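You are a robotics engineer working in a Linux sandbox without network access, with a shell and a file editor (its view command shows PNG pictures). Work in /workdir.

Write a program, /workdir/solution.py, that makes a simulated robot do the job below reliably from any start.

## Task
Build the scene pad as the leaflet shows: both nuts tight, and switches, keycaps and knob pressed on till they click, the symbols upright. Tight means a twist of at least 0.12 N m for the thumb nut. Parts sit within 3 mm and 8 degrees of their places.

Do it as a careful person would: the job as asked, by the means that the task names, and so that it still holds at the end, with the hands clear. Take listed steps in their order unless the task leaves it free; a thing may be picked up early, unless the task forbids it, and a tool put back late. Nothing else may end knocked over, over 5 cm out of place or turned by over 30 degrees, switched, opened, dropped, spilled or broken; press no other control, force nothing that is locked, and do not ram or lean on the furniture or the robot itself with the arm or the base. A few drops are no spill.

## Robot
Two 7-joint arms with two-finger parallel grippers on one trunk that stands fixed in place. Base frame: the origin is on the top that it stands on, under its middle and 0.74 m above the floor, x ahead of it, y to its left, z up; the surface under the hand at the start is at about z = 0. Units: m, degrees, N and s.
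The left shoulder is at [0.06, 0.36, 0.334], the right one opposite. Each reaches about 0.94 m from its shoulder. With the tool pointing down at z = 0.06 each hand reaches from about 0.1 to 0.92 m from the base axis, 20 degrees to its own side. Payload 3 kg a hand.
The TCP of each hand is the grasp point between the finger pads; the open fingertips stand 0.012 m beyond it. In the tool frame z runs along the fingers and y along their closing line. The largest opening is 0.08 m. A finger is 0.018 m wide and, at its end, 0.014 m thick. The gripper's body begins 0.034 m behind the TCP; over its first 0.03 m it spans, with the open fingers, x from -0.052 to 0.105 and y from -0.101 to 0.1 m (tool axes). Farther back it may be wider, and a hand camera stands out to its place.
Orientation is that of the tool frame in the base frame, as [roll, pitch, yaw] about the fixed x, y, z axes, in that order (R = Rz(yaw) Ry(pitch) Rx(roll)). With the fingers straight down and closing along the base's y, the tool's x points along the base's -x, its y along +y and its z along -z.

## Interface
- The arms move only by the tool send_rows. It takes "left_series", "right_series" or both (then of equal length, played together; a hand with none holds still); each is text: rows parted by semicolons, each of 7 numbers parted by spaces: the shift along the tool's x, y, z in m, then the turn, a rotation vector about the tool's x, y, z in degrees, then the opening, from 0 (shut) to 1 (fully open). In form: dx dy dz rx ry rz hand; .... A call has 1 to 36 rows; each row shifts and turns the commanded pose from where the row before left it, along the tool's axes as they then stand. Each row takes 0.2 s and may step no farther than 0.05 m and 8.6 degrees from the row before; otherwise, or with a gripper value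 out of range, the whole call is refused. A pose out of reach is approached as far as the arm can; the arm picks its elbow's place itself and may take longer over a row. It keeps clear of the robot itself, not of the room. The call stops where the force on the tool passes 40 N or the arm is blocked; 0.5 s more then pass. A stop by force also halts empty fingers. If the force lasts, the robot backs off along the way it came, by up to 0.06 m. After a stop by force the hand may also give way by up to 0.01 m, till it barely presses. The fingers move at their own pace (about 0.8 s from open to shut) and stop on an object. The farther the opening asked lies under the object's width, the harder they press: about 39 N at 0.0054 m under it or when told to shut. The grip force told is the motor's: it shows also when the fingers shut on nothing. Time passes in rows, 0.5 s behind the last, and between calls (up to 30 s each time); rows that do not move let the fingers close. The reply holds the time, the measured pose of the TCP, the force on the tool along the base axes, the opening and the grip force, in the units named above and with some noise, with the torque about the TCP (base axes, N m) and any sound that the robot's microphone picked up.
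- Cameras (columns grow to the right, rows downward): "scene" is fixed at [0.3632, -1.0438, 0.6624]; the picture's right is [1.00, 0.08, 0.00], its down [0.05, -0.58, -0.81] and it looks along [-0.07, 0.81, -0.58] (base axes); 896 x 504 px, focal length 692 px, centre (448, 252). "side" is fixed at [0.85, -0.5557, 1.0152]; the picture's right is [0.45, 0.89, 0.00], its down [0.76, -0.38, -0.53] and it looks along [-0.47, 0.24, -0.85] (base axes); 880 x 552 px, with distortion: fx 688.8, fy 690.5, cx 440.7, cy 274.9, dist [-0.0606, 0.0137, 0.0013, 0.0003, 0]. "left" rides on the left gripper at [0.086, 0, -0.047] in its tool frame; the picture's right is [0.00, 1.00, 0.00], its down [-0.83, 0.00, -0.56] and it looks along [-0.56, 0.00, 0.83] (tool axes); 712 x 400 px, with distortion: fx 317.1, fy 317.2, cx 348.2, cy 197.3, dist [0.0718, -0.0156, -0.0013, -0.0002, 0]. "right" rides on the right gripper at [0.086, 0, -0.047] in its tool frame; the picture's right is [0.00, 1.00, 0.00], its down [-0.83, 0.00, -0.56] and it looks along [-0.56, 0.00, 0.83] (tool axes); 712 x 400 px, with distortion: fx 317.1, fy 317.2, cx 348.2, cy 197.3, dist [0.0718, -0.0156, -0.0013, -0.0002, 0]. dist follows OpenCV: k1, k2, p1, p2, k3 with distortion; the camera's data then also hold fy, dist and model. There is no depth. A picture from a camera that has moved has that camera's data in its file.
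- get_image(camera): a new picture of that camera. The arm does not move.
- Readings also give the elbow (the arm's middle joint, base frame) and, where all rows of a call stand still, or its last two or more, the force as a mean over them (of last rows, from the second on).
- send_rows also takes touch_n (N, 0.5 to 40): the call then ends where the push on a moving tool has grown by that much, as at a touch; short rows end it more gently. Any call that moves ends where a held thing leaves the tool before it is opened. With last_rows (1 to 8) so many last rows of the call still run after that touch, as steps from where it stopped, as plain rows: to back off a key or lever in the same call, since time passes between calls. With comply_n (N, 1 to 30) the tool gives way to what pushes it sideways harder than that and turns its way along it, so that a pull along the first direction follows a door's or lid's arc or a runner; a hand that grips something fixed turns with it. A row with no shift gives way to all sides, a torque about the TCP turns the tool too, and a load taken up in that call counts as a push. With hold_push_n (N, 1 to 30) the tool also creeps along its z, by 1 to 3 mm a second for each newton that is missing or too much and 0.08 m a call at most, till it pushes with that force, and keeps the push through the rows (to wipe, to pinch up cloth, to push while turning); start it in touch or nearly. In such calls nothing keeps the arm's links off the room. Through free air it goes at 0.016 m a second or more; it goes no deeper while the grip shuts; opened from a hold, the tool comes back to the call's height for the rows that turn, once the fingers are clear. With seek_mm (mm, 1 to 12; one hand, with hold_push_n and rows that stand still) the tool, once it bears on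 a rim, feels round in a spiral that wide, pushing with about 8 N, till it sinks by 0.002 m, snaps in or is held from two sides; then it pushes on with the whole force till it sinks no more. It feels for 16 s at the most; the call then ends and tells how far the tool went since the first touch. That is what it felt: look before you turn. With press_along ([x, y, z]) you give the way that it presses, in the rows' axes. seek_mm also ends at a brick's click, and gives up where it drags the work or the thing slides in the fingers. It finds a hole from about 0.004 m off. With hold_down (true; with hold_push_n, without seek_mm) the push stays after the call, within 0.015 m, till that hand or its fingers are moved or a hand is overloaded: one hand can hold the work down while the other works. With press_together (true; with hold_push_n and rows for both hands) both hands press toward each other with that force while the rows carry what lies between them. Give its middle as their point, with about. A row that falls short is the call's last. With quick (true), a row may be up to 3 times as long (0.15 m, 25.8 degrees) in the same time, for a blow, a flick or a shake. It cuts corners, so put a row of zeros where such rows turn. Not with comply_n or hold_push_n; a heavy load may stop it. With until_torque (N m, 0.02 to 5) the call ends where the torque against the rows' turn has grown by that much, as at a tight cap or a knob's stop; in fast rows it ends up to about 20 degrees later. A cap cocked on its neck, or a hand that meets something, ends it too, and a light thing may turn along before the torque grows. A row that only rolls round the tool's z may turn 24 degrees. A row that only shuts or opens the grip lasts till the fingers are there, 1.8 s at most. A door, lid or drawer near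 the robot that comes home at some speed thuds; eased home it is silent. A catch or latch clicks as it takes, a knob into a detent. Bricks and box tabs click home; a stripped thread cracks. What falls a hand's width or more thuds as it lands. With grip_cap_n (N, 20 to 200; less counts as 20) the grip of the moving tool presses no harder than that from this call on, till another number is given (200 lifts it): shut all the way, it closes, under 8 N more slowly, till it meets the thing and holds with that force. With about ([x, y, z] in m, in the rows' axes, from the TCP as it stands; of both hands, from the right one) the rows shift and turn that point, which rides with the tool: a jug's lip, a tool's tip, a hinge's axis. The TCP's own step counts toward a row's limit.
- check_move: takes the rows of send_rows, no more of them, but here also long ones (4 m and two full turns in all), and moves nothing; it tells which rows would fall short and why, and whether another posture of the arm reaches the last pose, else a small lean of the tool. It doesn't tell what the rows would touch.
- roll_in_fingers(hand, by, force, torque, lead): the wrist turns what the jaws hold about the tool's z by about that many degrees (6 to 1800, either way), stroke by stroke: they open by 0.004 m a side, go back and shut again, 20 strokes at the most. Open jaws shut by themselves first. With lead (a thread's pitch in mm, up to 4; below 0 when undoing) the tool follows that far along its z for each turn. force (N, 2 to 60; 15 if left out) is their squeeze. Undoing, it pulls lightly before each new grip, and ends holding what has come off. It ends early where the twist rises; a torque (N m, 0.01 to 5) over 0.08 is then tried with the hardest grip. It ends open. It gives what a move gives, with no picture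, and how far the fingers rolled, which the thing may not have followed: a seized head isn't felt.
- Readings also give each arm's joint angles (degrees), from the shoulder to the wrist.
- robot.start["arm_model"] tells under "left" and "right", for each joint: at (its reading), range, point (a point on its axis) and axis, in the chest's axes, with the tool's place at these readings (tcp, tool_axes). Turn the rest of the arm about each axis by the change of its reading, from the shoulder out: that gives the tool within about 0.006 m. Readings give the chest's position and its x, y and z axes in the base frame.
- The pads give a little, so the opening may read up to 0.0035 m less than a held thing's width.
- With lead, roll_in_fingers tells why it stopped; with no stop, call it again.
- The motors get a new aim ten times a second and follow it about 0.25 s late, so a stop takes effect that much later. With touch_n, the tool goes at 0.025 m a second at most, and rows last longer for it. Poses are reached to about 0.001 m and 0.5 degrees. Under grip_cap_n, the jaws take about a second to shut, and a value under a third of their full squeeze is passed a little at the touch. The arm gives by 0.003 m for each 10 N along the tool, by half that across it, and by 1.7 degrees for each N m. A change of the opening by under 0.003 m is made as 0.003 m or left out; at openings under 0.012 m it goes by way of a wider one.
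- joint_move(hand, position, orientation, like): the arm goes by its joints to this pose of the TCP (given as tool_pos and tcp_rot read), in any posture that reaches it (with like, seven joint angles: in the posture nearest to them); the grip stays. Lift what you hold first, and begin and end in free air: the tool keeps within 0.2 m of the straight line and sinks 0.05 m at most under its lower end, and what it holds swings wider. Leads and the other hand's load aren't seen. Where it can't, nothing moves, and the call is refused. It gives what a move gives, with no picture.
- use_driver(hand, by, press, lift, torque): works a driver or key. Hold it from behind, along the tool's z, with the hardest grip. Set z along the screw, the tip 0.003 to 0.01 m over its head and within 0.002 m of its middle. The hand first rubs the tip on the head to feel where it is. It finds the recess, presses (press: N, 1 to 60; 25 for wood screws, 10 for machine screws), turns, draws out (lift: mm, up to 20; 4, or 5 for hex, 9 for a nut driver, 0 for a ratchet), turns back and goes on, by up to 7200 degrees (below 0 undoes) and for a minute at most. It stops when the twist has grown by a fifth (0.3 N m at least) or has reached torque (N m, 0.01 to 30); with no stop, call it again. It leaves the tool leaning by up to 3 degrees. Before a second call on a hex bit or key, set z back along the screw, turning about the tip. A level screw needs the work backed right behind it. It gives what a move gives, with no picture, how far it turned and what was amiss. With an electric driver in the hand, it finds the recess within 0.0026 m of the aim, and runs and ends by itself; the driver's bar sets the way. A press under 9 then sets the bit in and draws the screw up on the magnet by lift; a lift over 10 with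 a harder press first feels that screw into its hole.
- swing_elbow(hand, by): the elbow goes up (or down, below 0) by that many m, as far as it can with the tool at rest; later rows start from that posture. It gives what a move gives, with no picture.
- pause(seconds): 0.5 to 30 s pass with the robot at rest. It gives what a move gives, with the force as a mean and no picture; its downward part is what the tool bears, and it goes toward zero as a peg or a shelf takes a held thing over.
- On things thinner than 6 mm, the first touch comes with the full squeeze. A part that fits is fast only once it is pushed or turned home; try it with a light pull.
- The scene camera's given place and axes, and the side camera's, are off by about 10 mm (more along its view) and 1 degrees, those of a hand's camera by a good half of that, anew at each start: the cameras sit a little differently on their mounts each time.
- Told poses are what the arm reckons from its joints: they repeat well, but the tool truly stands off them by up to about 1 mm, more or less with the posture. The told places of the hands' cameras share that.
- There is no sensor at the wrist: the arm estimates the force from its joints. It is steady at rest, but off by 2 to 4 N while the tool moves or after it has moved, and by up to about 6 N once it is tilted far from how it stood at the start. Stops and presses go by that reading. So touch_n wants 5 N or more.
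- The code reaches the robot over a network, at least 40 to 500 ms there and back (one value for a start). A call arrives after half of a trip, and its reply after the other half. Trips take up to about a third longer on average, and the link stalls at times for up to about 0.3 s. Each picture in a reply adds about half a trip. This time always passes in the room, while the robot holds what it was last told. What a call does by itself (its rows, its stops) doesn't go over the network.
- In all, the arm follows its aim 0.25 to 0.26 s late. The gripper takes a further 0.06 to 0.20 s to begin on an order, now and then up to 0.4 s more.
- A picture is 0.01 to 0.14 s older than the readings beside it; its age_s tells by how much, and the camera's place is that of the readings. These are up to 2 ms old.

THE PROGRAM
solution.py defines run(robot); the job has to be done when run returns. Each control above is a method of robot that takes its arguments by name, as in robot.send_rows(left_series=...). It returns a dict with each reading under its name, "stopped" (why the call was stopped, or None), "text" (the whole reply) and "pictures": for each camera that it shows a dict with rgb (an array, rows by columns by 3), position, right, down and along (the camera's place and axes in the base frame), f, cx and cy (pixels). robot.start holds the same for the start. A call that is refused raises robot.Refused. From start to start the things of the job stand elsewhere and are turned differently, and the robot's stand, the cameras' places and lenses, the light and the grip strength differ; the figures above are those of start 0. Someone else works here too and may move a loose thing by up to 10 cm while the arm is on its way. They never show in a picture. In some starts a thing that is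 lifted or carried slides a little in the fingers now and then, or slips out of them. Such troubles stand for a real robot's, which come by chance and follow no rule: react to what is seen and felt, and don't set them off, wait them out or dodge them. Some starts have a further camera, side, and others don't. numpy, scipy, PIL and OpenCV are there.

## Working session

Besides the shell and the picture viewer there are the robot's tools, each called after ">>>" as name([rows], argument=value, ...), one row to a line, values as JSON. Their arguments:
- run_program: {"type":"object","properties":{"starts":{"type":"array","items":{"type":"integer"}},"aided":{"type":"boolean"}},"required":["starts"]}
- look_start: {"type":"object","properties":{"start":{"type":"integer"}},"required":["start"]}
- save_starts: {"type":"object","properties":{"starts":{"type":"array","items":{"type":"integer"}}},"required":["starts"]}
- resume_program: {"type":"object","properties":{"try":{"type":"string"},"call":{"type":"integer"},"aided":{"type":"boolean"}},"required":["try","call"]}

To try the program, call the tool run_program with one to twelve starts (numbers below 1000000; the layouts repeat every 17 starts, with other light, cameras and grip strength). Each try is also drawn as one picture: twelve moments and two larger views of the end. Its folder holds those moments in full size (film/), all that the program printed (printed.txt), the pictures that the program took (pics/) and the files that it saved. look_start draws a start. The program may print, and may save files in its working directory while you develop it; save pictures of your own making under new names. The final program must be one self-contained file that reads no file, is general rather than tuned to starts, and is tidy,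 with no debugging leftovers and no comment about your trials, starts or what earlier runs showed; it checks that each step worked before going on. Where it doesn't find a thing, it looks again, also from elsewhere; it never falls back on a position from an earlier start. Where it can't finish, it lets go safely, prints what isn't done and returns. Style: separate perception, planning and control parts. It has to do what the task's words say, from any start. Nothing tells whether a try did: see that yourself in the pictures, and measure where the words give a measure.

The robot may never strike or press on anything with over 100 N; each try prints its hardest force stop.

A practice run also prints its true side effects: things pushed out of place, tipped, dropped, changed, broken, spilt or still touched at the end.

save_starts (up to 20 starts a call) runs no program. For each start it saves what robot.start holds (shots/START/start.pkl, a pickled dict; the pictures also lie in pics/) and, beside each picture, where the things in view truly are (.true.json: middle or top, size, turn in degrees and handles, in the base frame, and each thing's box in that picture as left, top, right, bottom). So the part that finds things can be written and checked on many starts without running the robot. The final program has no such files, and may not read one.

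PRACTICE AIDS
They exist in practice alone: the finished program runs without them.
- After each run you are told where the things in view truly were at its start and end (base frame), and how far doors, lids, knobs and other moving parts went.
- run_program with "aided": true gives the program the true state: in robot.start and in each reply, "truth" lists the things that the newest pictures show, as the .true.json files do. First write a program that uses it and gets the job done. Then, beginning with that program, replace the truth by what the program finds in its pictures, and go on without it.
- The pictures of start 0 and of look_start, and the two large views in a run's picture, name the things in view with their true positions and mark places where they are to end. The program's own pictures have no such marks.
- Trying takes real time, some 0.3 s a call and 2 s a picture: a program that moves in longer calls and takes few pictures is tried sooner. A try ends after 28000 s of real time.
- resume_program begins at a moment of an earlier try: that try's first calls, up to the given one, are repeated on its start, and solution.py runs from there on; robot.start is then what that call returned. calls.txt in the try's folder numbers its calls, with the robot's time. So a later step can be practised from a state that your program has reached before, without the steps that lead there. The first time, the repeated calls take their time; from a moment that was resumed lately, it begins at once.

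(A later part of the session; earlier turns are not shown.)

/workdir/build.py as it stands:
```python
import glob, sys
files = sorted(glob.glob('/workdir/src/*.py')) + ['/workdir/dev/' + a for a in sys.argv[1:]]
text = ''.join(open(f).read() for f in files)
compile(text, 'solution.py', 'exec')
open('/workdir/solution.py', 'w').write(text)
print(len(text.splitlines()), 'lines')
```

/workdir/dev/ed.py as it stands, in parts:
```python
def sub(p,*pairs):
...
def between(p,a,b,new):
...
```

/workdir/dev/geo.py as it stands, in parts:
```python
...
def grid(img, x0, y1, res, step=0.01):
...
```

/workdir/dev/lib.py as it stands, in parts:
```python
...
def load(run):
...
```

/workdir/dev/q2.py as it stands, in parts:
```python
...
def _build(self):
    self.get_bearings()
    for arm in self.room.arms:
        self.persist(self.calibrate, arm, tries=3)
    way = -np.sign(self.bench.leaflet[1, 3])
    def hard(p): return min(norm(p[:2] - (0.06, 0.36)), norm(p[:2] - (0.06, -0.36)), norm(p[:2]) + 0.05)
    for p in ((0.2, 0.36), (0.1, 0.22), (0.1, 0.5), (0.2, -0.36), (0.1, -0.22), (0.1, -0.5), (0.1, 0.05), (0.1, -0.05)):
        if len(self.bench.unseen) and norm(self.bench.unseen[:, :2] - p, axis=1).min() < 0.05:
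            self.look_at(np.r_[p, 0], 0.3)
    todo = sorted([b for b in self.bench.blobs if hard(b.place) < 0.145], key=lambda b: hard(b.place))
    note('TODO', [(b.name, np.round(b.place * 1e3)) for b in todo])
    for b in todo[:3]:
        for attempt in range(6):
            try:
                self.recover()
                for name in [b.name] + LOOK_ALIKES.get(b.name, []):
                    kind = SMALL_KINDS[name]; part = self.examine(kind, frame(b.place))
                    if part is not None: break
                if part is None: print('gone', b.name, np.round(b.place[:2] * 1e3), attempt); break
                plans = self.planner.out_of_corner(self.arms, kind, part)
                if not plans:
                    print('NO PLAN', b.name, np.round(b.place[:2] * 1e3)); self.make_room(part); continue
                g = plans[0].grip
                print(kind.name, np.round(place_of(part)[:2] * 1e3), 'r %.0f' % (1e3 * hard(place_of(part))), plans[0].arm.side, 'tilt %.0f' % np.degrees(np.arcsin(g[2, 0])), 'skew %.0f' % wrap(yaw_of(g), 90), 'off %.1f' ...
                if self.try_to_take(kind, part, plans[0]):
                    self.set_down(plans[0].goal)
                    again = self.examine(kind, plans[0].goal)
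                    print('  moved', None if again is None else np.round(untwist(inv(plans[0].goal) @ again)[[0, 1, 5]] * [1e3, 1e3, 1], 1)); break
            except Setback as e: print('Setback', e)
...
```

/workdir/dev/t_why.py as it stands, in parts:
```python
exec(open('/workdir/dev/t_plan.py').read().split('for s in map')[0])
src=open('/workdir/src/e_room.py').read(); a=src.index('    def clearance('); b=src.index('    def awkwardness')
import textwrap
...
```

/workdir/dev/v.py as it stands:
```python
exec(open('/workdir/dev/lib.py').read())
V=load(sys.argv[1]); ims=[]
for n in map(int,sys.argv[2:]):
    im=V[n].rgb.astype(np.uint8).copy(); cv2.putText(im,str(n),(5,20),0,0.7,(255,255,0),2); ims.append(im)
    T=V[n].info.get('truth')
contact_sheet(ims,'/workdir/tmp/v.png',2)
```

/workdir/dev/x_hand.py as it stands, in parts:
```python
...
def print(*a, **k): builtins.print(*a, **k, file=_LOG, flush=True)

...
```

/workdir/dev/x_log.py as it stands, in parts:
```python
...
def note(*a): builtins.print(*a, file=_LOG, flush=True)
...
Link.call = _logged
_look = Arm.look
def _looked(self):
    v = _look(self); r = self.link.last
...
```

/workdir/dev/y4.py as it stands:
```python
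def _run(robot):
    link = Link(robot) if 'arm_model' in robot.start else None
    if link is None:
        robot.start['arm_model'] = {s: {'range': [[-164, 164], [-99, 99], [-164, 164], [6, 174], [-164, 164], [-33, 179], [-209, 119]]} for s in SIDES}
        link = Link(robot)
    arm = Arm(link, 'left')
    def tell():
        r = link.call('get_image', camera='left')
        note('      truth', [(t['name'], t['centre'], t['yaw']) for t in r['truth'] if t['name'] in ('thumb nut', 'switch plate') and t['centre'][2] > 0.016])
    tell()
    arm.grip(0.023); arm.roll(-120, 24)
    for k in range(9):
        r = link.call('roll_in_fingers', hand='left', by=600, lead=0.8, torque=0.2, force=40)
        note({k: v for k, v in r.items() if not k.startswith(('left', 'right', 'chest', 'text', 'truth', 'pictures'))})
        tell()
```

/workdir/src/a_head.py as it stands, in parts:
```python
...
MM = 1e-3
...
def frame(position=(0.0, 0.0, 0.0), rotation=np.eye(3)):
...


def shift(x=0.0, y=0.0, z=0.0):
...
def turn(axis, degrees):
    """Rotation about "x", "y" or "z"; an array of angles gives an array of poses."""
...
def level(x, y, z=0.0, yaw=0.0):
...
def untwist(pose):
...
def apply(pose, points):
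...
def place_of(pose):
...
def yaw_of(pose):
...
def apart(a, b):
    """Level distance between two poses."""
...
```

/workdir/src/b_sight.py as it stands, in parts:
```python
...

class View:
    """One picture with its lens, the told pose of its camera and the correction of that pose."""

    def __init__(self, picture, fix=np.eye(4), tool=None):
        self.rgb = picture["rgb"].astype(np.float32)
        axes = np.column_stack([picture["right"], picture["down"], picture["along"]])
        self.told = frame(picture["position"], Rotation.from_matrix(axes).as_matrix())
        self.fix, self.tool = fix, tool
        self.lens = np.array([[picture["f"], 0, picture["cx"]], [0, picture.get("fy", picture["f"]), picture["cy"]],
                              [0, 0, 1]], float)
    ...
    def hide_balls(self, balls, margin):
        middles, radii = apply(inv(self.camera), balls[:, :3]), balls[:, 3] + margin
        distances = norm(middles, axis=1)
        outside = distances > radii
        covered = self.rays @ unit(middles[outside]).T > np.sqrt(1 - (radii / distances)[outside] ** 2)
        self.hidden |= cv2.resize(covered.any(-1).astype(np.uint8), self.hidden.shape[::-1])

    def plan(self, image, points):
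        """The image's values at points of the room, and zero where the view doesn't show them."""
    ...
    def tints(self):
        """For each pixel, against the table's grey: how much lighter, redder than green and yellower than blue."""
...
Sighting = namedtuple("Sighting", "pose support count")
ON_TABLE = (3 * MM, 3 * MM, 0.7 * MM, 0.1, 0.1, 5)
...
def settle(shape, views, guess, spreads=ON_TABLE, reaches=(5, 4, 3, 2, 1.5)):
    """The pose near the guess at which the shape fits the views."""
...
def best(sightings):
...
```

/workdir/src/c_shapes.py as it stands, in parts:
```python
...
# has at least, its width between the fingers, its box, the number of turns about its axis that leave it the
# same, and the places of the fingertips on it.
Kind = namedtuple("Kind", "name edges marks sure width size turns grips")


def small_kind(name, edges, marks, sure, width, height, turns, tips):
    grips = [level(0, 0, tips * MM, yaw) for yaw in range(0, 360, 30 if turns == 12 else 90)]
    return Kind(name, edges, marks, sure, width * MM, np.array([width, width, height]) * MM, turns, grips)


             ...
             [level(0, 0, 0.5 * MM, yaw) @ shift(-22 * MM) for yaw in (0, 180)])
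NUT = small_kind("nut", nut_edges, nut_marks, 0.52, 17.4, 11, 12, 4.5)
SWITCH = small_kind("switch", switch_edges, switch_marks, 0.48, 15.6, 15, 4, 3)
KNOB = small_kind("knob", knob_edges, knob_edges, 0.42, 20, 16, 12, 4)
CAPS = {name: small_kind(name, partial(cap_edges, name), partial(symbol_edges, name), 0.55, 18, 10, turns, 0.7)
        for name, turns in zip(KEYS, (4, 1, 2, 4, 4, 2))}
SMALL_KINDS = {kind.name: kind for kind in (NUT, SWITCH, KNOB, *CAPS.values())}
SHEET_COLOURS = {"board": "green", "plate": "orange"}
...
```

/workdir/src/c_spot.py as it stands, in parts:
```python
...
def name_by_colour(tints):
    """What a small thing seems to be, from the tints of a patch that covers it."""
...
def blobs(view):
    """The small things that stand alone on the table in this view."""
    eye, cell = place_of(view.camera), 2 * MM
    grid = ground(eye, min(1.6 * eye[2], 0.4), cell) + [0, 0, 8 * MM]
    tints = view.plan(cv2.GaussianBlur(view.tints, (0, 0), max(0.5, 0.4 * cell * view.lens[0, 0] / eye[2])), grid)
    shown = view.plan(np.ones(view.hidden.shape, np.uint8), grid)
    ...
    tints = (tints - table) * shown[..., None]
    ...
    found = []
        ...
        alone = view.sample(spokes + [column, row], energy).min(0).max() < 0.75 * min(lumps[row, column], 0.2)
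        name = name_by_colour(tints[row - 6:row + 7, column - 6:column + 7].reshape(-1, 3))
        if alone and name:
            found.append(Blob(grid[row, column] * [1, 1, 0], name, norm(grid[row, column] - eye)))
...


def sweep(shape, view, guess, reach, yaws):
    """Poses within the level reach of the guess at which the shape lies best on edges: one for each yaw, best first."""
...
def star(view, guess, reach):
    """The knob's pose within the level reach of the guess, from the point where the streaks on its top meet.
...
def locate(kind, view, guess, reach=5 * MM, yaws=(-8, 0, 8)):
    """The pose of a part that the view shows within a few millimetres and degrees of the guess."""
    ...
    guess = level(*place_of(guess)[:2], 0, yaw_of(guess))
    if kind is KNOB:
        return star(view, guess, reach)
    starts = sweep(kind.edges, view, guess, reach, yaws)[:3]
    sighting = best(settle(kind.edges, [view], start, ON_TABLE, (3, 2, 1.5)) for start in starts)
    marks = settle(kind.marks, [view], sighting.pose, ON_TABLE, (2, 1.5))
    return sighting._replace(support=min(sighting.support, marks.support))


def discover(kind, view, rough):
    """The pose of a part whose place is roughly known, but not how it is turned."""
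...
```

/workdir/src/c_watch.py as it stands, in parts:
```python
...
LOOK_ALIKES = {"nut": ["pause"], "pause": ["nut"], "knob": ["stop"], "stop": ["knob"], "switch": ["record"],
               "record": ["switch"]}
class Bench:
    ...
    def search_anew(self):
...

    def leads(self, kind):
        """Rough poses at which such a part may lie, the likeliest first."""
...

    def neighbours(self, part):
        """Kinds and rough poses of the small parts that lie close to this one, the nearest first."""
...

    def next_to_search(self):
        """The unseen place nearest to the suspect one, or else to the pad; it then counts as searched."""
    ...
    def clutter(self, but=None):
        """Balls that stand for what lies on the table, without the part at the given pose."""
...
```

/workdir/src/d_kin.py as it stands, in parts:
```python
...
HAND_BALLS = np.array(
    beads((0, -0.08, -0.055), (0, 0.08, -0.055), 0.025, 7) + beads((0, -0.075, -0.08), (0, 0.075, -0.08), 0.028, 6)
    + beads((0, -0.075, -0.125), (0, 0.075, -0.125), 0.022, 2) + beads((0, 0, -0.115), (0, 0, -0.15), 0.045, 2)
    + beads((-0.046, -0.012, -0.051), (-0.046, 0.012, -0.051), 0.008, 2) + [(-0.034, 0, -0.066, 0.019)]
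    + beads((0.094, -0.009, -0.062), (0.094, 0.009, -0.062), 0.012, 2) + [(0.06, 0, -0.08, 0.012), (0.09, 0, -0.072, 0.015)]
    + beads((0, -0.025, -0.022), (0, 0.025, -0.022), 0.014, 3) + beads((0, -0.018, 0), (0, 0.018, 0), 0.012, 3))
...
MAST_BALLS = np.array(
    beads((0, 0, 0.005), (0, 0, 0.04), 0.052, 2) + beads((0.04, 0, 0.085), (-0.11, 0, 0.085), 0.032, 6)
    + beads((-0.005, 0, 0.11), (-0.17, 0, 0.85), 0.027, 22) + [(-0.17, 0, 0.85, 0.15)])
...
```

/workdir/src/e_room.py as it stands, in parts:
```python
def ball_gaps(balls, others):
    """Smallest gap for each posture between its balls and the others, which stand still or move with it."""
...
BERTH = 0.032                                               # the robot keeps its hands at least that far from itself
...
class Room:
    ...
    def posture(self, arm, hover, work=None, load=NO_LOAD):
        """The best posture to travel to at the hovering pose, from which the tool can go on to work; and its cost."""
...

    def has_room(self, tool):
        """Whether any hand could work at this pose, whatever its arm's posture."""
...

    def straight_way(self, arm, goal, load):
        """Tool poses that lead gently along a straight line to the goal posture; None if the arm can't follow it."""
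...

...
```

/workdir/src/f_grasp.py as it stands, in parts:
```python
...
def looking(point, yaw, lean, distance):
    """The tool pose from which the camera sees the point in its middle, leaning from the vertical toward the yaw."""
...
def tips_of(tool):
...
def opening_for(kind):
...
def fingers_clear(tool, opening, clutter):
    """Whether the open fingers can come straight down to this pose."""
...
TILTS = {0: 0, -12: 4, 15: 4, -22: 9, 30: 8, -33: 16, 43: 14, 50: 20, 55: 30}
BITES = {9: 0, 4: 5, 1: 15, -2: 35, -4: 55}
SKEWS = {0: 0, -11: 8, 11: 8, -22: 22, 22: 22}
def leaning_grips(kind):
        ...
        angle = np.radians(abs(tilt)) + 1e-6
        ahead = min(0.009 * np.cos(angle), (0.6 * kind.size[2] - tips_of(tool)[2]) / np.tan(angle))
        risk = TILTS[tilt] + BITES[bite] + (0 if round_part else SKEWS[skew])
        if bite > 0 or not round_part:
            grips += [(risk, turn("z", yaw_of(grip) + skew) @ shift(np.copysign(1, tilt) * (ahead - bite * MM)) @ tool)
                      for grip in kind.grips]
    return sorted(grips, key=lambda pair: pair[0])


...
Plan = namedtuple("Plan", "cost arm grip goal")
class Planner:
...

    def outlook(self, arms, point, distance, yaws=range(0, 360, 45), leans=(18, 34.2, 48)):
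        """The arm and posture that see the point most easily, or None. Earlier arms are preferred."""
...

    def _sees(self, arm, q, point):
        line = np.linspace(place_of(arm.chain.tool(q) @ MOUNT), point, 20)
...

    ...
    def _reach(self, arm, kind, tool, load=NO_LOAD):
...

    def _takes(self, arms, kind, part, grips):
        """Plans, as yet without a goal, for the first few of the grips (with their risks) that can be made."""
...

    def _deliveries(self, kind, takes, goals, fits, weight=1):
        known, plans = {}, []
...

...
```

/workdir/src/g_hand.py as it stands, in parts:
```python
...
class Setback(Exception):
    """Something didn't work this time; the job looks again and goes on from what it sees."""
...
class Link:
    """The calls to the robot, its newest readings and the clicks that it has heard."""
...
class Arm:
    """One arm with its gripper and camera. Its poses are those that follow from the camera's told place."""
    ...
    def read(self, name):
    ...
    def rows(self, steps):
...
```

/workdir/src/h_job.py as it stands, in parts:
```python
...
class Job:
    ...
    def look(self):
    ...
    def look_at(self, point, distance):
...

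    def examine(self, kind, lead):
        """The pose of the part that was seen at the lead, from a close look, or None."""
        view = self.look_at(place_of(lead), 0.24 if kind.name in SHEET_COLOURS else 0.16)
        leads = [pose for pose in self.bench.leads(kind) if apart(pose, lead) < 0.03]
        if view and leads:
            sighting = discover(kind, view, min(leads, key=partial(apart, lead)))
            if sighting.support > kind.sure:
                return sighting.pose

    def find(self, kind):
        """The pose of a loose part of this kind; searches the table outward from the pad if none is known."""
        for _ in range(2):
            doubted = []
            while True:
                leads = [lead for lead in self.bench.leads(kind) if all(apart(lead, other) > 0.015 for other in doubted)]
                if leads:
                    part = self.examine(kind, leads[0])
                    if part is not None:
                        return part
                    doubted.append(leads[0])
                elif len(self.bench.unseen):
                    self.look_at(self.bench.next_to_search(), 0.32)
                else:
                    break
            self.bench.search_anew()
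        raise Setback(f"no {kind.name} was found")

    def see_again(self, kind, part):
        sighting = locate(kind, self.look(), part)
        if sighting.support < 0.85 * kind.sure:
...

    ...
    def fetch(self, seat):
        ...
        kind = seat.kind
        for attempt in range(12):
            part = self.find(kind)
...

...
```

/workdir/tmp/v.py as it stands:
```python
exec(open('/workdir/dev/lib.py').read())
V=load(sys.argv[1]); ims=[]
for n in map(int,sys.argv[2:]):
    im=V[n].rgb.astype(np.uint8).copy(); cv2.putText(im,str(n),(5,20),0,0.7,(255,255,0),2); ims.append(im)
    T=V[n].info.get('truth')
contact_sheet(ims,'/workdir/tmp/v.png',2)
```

```bash
cd /workdir; grep -A40 "^TODO" runs/038_start3/log.txt | grep "examine\|discover\|outlook\|picture" | cut -c1-150; python dev/v.py 038_start3 21 22 23 24
```

```text
> examine (knob, [186.92 -370.12 0.00 | 0.00 0.00 0.00]) 
< outlook (left, [ 39.771  77.531  64.141  66.295 -52.785  70.59  -85.   ]) 0.1s
   #67 picture 21
> examine (stop, [186.92 -370.12 0.00 | 0.00 0.00 0.00]) 
< outlook (left, [ 39.771  77.531  64.141  66.295 -52.785  70.59  -85.   ]) 0.2s
   #70 picture 22
  discover stop 22 [186.73 -381.76 0.28 | -0.00 0.00 47.86] 0.30/76 from [196.31 -378.97 0.00 | 0.00 0.00 0.00]
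> examine (nut, [77.73 -43.26 0.00 | 0.00 0.00 0.00]) 
< outlook (left, [  28.669   21.098   50.323  144.21   -15.026   34.677 -133.) 0.3s
   #74 picture 23
  discover nut 23 [72.88 -44.81 -0.05 | 0.00 0.00 20.22] 0.44/16 from [77.73 -43.26 0.00 | 0.00 0.00 0.00]
> examine (pause, [77.73 -43.26 0.00 | 0.00 0.00 0.00]) 
< outlook (left, [  28.669   21.098   50.323  144.21   -15.026   34.677 -133.) 0.2s
   #77 picture 24
  discover pause 24 [69.96 -42.37 0.00 | -0.00 -0.00 136.71] 0.00/32 from [77.73 -43.26 0.00 | 0.00 0.00 0.00]
```

View /workdir/tmp/v.png

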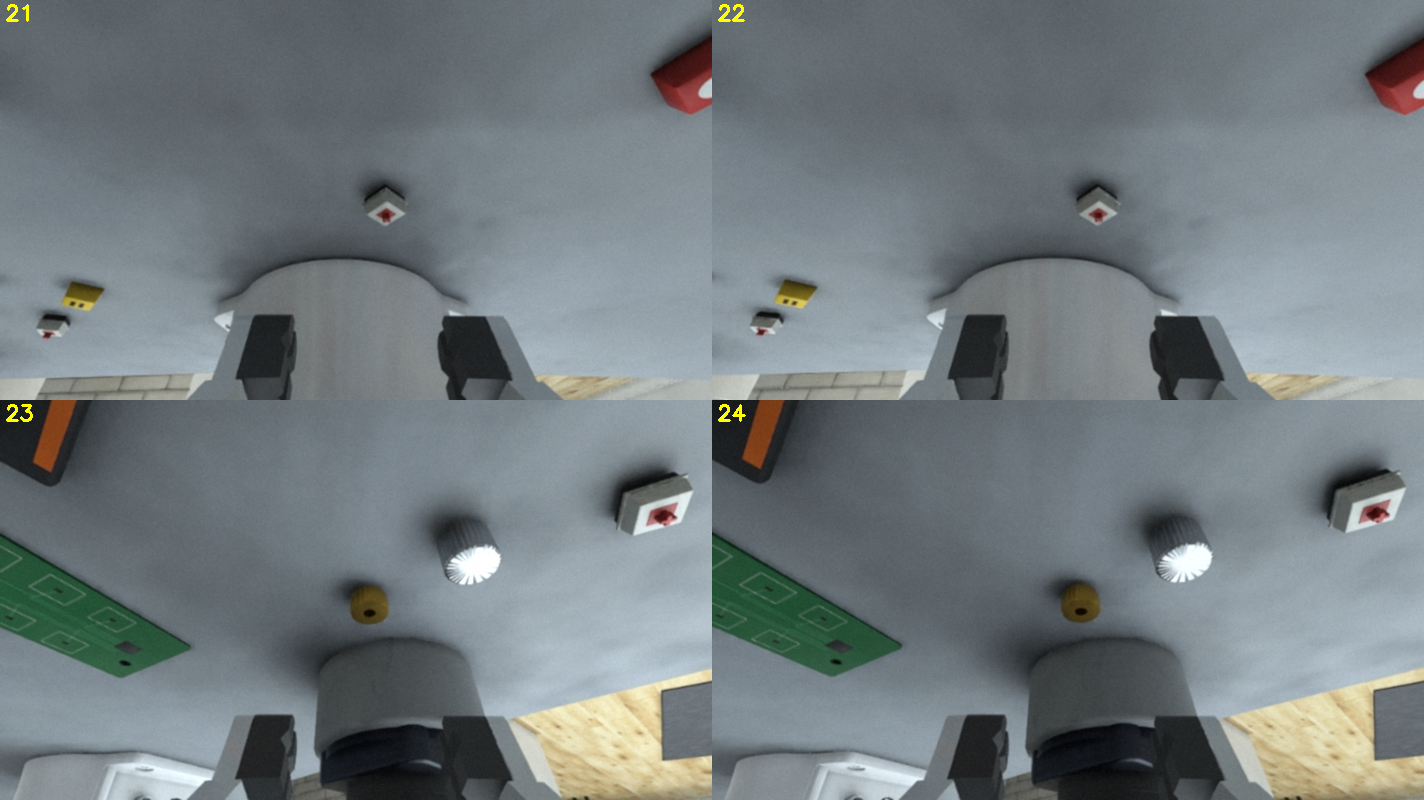

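```bash
cd /workdir; cat > /tmp/e.py <<'E'
exec(open('/workdir/dev/ed.py').read())
sub('b_sight.py','''        self.hidden |= cv2.resize(covered.any(-1).astype(np.uint8), self.hidden.shape[::-1])
''','''        self.hidden |= ROBOT * cv2.resize(covered.any(-1).astype(np.uint8), self.hidden.shape[::-1])

    def before_robot(self):
        """The view for a thing that is known to lie in front of the robot."""
        view = copy.copy(self)
        view.hidden = self.hidden % ROBOT
        return view
''','''class View:
''','''ROBOT = 2                                                   # marks the pixels that the robot may cover


class View:
''')
sub('c_spot.py','''    if kind is KNOB:
        return star(view, guess, reach)
    starts = sweep(kind.edges, view, guess, reach, yaws)[:3]
    sighting = best(settle(kind.edges, [view], start, ON_TABLE, (3, 2, 1.5)) for start in starts)
    marks = settle(kind.marks, [view], sighting.pose, ON_TABLE, (2, 1.5))
    return sighting._replace(support=min(sighting.support, marks.support))
''','''    if kind is KNOB:
        return star(view, guess, reach)
    starts = sweep(kind.edges, view, guess, reach, [0] if kind is NUT else yaws)[:3]
    pose, support, count = best(settle(kind.edges, [view], start, ON_TABLE, (3, 2, 1.5)) for start in starts)
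    support = min(support, settle(kind.marks, [view], pose, ON_TABLE, (2, 1.5)).support)
    return Sighting(frame(place_of(pose), guess[:3, :3]) if kind is NUT else pose, support, count)
''')
sub('c_shapes.py','''# same, and the places of the fingertips on it.
Kind = namedtuple("Kind", "name edges marks sure width size turns grips")''','''# same, the places of the fingertips on it, and the height at which the fingers have to cover it.
Kind = namedtuple("Kind", "name edges marks sure width size turns grips waist", defaults=[0.0])''',
'def small_kind(name, edges, marks, sure, width, height, turns, tips):','def small_kind(name, edges, marks, sure, width, height, turns, tips, waist):',
'* MM, turns, grips)','* MM, turns, grips, waist * MM)',
'11, 12, 4.5)','11, 12, 4.5, 7)','15, 4, 3)','15, 4, 3, 5.4)','16, 12, 4)','16, 12, 4, 9)','turns, 0.7)','turns, 0.7, 1.5)')
sub('f_grasp.py','BITES = {9: 0, 4: 5, 1: 15, -2: 35, -4: 55}','BITES = {9: 0, 5: 3, 2: 9, -0.5: 20, -2.5: 35, -4: 55}',
'''(0.6 * kind.size[2] - tips_of(tool)[2]) / np.tan(angle))
''','''(kind.waist - tips_of(tool)[2]) / np.tan(angle))
        short = ahead - bite * MM
''','''        if bite > 0 or not round_part:
            grips += [(risk, turn("z", yaw_of(grip) + skew) @ shift(np.copysign(1, tilt) * (ahead - bite * MM)) @ tool)
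                      for grip in kind.grips]
''','''        if (bite > 0 or not round_part) and short + 0.009 * np.cos(angle) > -2 * MM:
            grips += [(risk, turn("z", yaw_of(grip) + skew) @ shift(np.copysign(1, tilt) * short) @ tool) for grip in kind.grips]
''')
between('f_grasp.py','    def outlook(','    def _sees(','''    def outlook(self, arms, point, distance):
        """The arm and posture that see the point most easily, from farther off if need be; or None."""
        self.room.clutter = self.bench.clutter()
        options = []
        for farther, (rank, arm) in itertools.product((0, 0.04, 0.08, 0.14), enumerate(arms)):
            for yaw, lean in itertools.product(range(0, 360, 45), (5, 18, 34.2, 48)):
                q, cost = self.room.posture(arm, looking(point, yaw, lean, distance + farther))
                if q is not None and self._sees(arm, q, point):
                    options.append((cost + 25 * rank + 0.4 * abs(lean - 30) + 600 * farther, arm, q))
            if options and min(option[0] for option in options) < 30 + 1000 * farther + 25 * rank:
                break
        return min(options, key=lambda option: option[0])[1:] if options else None

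''')
between('f_grasp.py','    def _takes(','    def _deliveries','''    def _hopeless(self, arm, tool):
        """Whether the arm has failed at a pose much like this one, and with no less room."""
        return any(other is arm and apart(pose, tool) < 0.025 and norm(untwist(inv(pose) @ tool)[3:]) < 13
                   and self.room.hand_room(tool) < self.room.hand_room(pose) + 1.5 * MM for other, pose in self.failed)

    def _takes(self, arms, kind, part, grips):
        """Plans, as yet without a goal, for the first few of the grips (with their risks) that can be made."""
        self.room.clutter = self.bench.clutter(but=part)
        obstacles = np.concatenate([self.room.clutter, MAST_BALLS] + [arm.chain.foot for arm in arms])
        plans = []
        for risk, grip in grips:
            tool = part @ grip
            if len(plans) < 24 and self.room.hand_room(tool) > 0 and fingers_clear(tool, opening_for(kind), obstacles):
                tried = [Plan(self._reach(arm, kind, tool) + 12 * rank + risk, arm, grip, None)
                         for rank, arm in enumerate(arms) if not self._hopeless(arm, tool)]
                plans += [plan for plan in tried if np.isfinite(plan.cost)]
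        return sorted(plans, key=lambda plan: plan.cost)

''')
between('e_room.py','    def has_room(','    def straight_way','''    def hand_room(self, tool):
        """The gap that any hand at this pose has to the mast and the arms' feet, beyond what it must keep."""
        hand = np.c_[apply(tool, HAND_BALLS[:, :3]), HAND_BALLS[:, 3]][None]
        return min(ball_gaps(hand, MAST_BALLS)[0], *(ball_gaps(hand, arm.chain.foot)[0] - BERTH for arm in self.arms))

''')
sub('h_job.py','discover(kind, view, min(','discover(kind, view.before_robot(), min(',
'locate(kind, self.look(), part)','locate(kind, self.look().before_robot(), part)',
'for attempt in range(12):','for attempt in range(16):')
between('h_job.py','    def examine(','    def see_again','''    def examine(self, kind, lead):
        """The pose of the part that was seen at the lead, from a close look, or None."""
        view = self.look_at(place_of(lead), 0.24 if kind.name in SHEET_COLOURS else 0.16)
        leads = [pose for pose in self.bench.leads(kind, unlikely=True) if apart(pose, lead) < 0.03]
        if view and leads:
            sighting = discover(kind, view.before_robot(), min(leads, key=partial(apart, lead)))
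            if sighting.support > kind.sure:
                return sighting.pose

    def find(self, kind):
        """The pose of a loose part of this kind; searches the table outward from the pad if none is known."""
        for _ in range(2):
            doubted = []
            while True:
                leads = [lead for lead in self.bench.leads(kind, unlikely=not len(self.bench.unseen))
                         if all(apart(lead, other) > 0.015 for other in doubted)]
                if leads:
                    part = self.examine(kind, leads[0])
                    if part is not None:
                        return part
                    doubted.append(leads[0])
                elif len(self.bench.unseen):
                    self.look_at(self.bench.next_to_search(), 0.32)
                else:
                    break
            self.bench.search_anew()
        raise Setback(f"no {kind.name} was found")

''')
between('c_watch.py','    def leads(','    def neighbours','''    def leads(self, kind, unlikely=False):
        """Rough poses at which such a part may lie, the likeliest first."""
        if kind.name in SHEET_COLOURS:
            return [pose for pose in [self.sheets.get(kind.name)] if pose is not None]
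        names = [kind.name] + LOOK_ALIKES.get(kind.name, [])
        names += [name for name in SMALL_KINDS if unlikely and name not in names]
        nearest_first = sorted(self.blobs, key=lambda blob: norm(blob.place - place_of(self.pad)))
        return [frame(blob.place) for name in names for blob in nearest_first if blob.name == name]

''')
sub('c_spot.py','''        name = name_by_colour(tints[row - 6:row + 7, column - 6:column + 7].reshape(-1, 3))
''','''        right, down = np.round(np.clip(3 * (grid[row, column] - eye)[:2] / eye[2], -2, 2)).astype(int)
        name = name_by_colour(tints[max(row + down - 6, 0):row + down + 7, max(column + right - 6, 0):column + right + 7].reshape(-1, 3))
''')
E
python /tmp/e.py; cat > dev/t_b2.py <<'E'
exec(open('/workdir/dev/lib.py').read())
V=load('038_start3')
for n in (21,22,23): print(n,[(b.name,np.round(b.place[:2]*1e3).tolist()) for b in blobs(V[n])])
for n in (23,24): print(discover(NUT,V[n],level(0.0777,-0.0433)))
print(discover(SWITCH,V[21],level(0.196,-0.379)))
E
python dev/t_b2.py; cat dev/t_blob.py | head -40
```

```text
21 [('switch', [195.0, -378.0])]
22 [('switch', [196.0, -379.0])]
23 [('nut', [77.0, -47.0])]
Sighting(pose=array([[ 1.   ,  0.   ,  0.   ,  0.073],
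       [ 0.   ,  1.   ,  0.   , -0.045],
       [ 0.   ,  0.   ,  1.   , -0.   ],
       [ 0.   ,  0.   ,  0.   ,  1.   ]]), support=np.float64(0.8333333333333334), count=36)
Sighting(pose=array([[ 1.   ,  0.   ,  0.   ,  0.073],
       [ 0.   ,  1.   ,  0.   , -0.045],
       [ 0.   ,  0.   ,  1.   , -0.   ],
       [ 0.   ,  0.   ,  0.   ,  1.   ]]), support=np.float64(0.7777777777777778), count=36)
Sighting(pose=array([[ 0.669, -0.743,  0.   ,  0.185],
       [ 0.743,  0.669,  0.   , -0.382],
       [-0.   ,  0.   ,  1.   ,  0.   ],
       [ 0.   ,  0.   ,  0.   ,  1.   ]]), support=np.float64(0.9230769230769231), count=69)
exec(open('/workdir/dev/t_spot.py').read().split("if __name__=='__main__':\n  ims")[0])
R=pickle.load(open('/workdir/dev/rooms.pkl','rb'))
rows=[]; 
def box(pose,l,w,h): return apply(pose,np.r_[rectangle(l,w),rectangle(l,w,z=h)])
for s in R:
    V=load(f'023_start{s}'); L,B=R[s]; T=truth(s)
    small=[t for t in T if t['size'][0]<0.03]
    for k,v in enumerate(V[2:]):
        mask(v); v.hide(leaflet_corners(L),12)
        v.hide(box(B,190,90,16),4)
        for t in T:
            if t['name'] in('scene pad board','switch plate'): v.hide(box(level(*t['centre'][:2],0,t['yaw']),170,68,20),4)
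        t0=time.time(); F=blobs(v); dt=time.time()-t0
        P=np.array([t['centre'] for t in small]); vis=v.shows(v.project(P),12)&(norm(P-place_of(v.camera),axis=1)<0.55)&(apply(inv(v.camera),P)[:,2]>0)
        got=set()
        for f in F:
            d=norm(P[:,:2]-f[0][:2],axis=1); j=d.argmin(); name=small[j]['name'].split()[0] if d[j]<0.025 else '?'
            if name!='?': got.add(j)
            uv=v.project(f[0]+[0,0,0.008]); crop=cv2.getRectSubPix(v.rgb.astype(np.uint8),(32,32),tuple(map(float,uv)))
            rows.append((name,s,k,f,crop))
        miss=[small[j]['name'] for j in np.nonzero(vis)[0] if j not in got]
        if miss: print(s,k,'missed',miss,'%.2fs'%dt)
pickle.dump(rows,open('/workdir/tmp/blobs.pkl','wb'))
from collections import Counter; print(Counter(r[0] for r in rows))
ims=[]
for n in sorted(set(r[0] for r in rows)):
    ims+= [cv2.resize(r[4],(48,48)) for r in rows if r[0]==n][:64]
    while len(ims)%32: ims.append(np.zeros((48,48,3),np.uint8))
contact_sheet(ims,'/workdir/tmp/a.png',32)
```

```bash
cd /workdir; python - <<'E'
s=open('dev/q2.py').read()
s=s.replace("for name in [b.name] + LOOK_ALIKES.get(b.name, []):","for name in [b.name] + LOOK_ALIKES.get(b.name, []) + ['switch']:").replace("range(6)","range(9)").replace("todo[:3]","todo[:2]")
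open('dev/q2.py','w').write(s)
s=open('dev/x_log.py').read()
s=s.replace("_look = Arm.look\n","""def _can(self, *poses):
    steps = [untwist(inv(a) @ b) for a, b in zip((self.aim, *poses), poses)]
    text = self.link.robot.check_move(**self.rows(steps))['text']; Link.count += 1
    note('   #%d check' % Link.count, text[:260].replace('\\n', ' ')); return 'fall short' not in text
Arm.can_reach = _can
_look = Arm.look
""")
open('dev/x_log.py','w').write(s)
E
(python dev/t_plan.py 2 6 9 7 > tmp/p1.txt 2>&1 & python dev/t_plan.py 10 14 15 5 > tmp/p2.txt 2>&1; wait); cat tmp/p1.txt tmp/p2.txt | tr ';' '\n' | grep -- "-->" ; python build.py show.py x_log.py q2.py
```

```text
2 14 {'left': 11, 'right': 0} record(153,-262) -->61 l t-33 k-0 o8
 switch(203,-414) -->101 r t43 k0 o7
 switch(94,-468) -->143 r t55 k0 o3
 plus(186,-295) -->67 l t-22 k-0 o8
9 12 {'left': 9, 'right': 1} switch(57,-205) -->63 l t-12 k11 o4
 switch(131,-264) -->101 l t-33 k-11 o0 4s
 pause(128,-251) -->72 l t-33 k0 o8
 minus(452,-176) -->63 l t30 k-0 o8 7s
 switch(48,73) -->60 r t30 k-0 o5
 switch(400,72) -->50 l t-12 k-11 o4
 switch(131,-271) -->117 l t55 k-0 o5
 pause(238,-371) -->53 l t30 k0 o8 9s
14 14 {'left': 9, 'right': 0} switch(75,-211) -->45 l t-12 k0 o0
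 stop(114,-255) -->126 l t-33 k-11 o4
15 14 {'left': 0, 'right': 11} nut(60,235) -->76 l t50 k15 o2
 play(20,111) -->88 r t-12 k-0 o10
 minus(97,7) -->66 l t43 k11 o8 4s
 switch(199,-380) -->70 l t-12 k-0 o4
 play(108,-483) -->87 r t50 k0 o7
2235 lines
```

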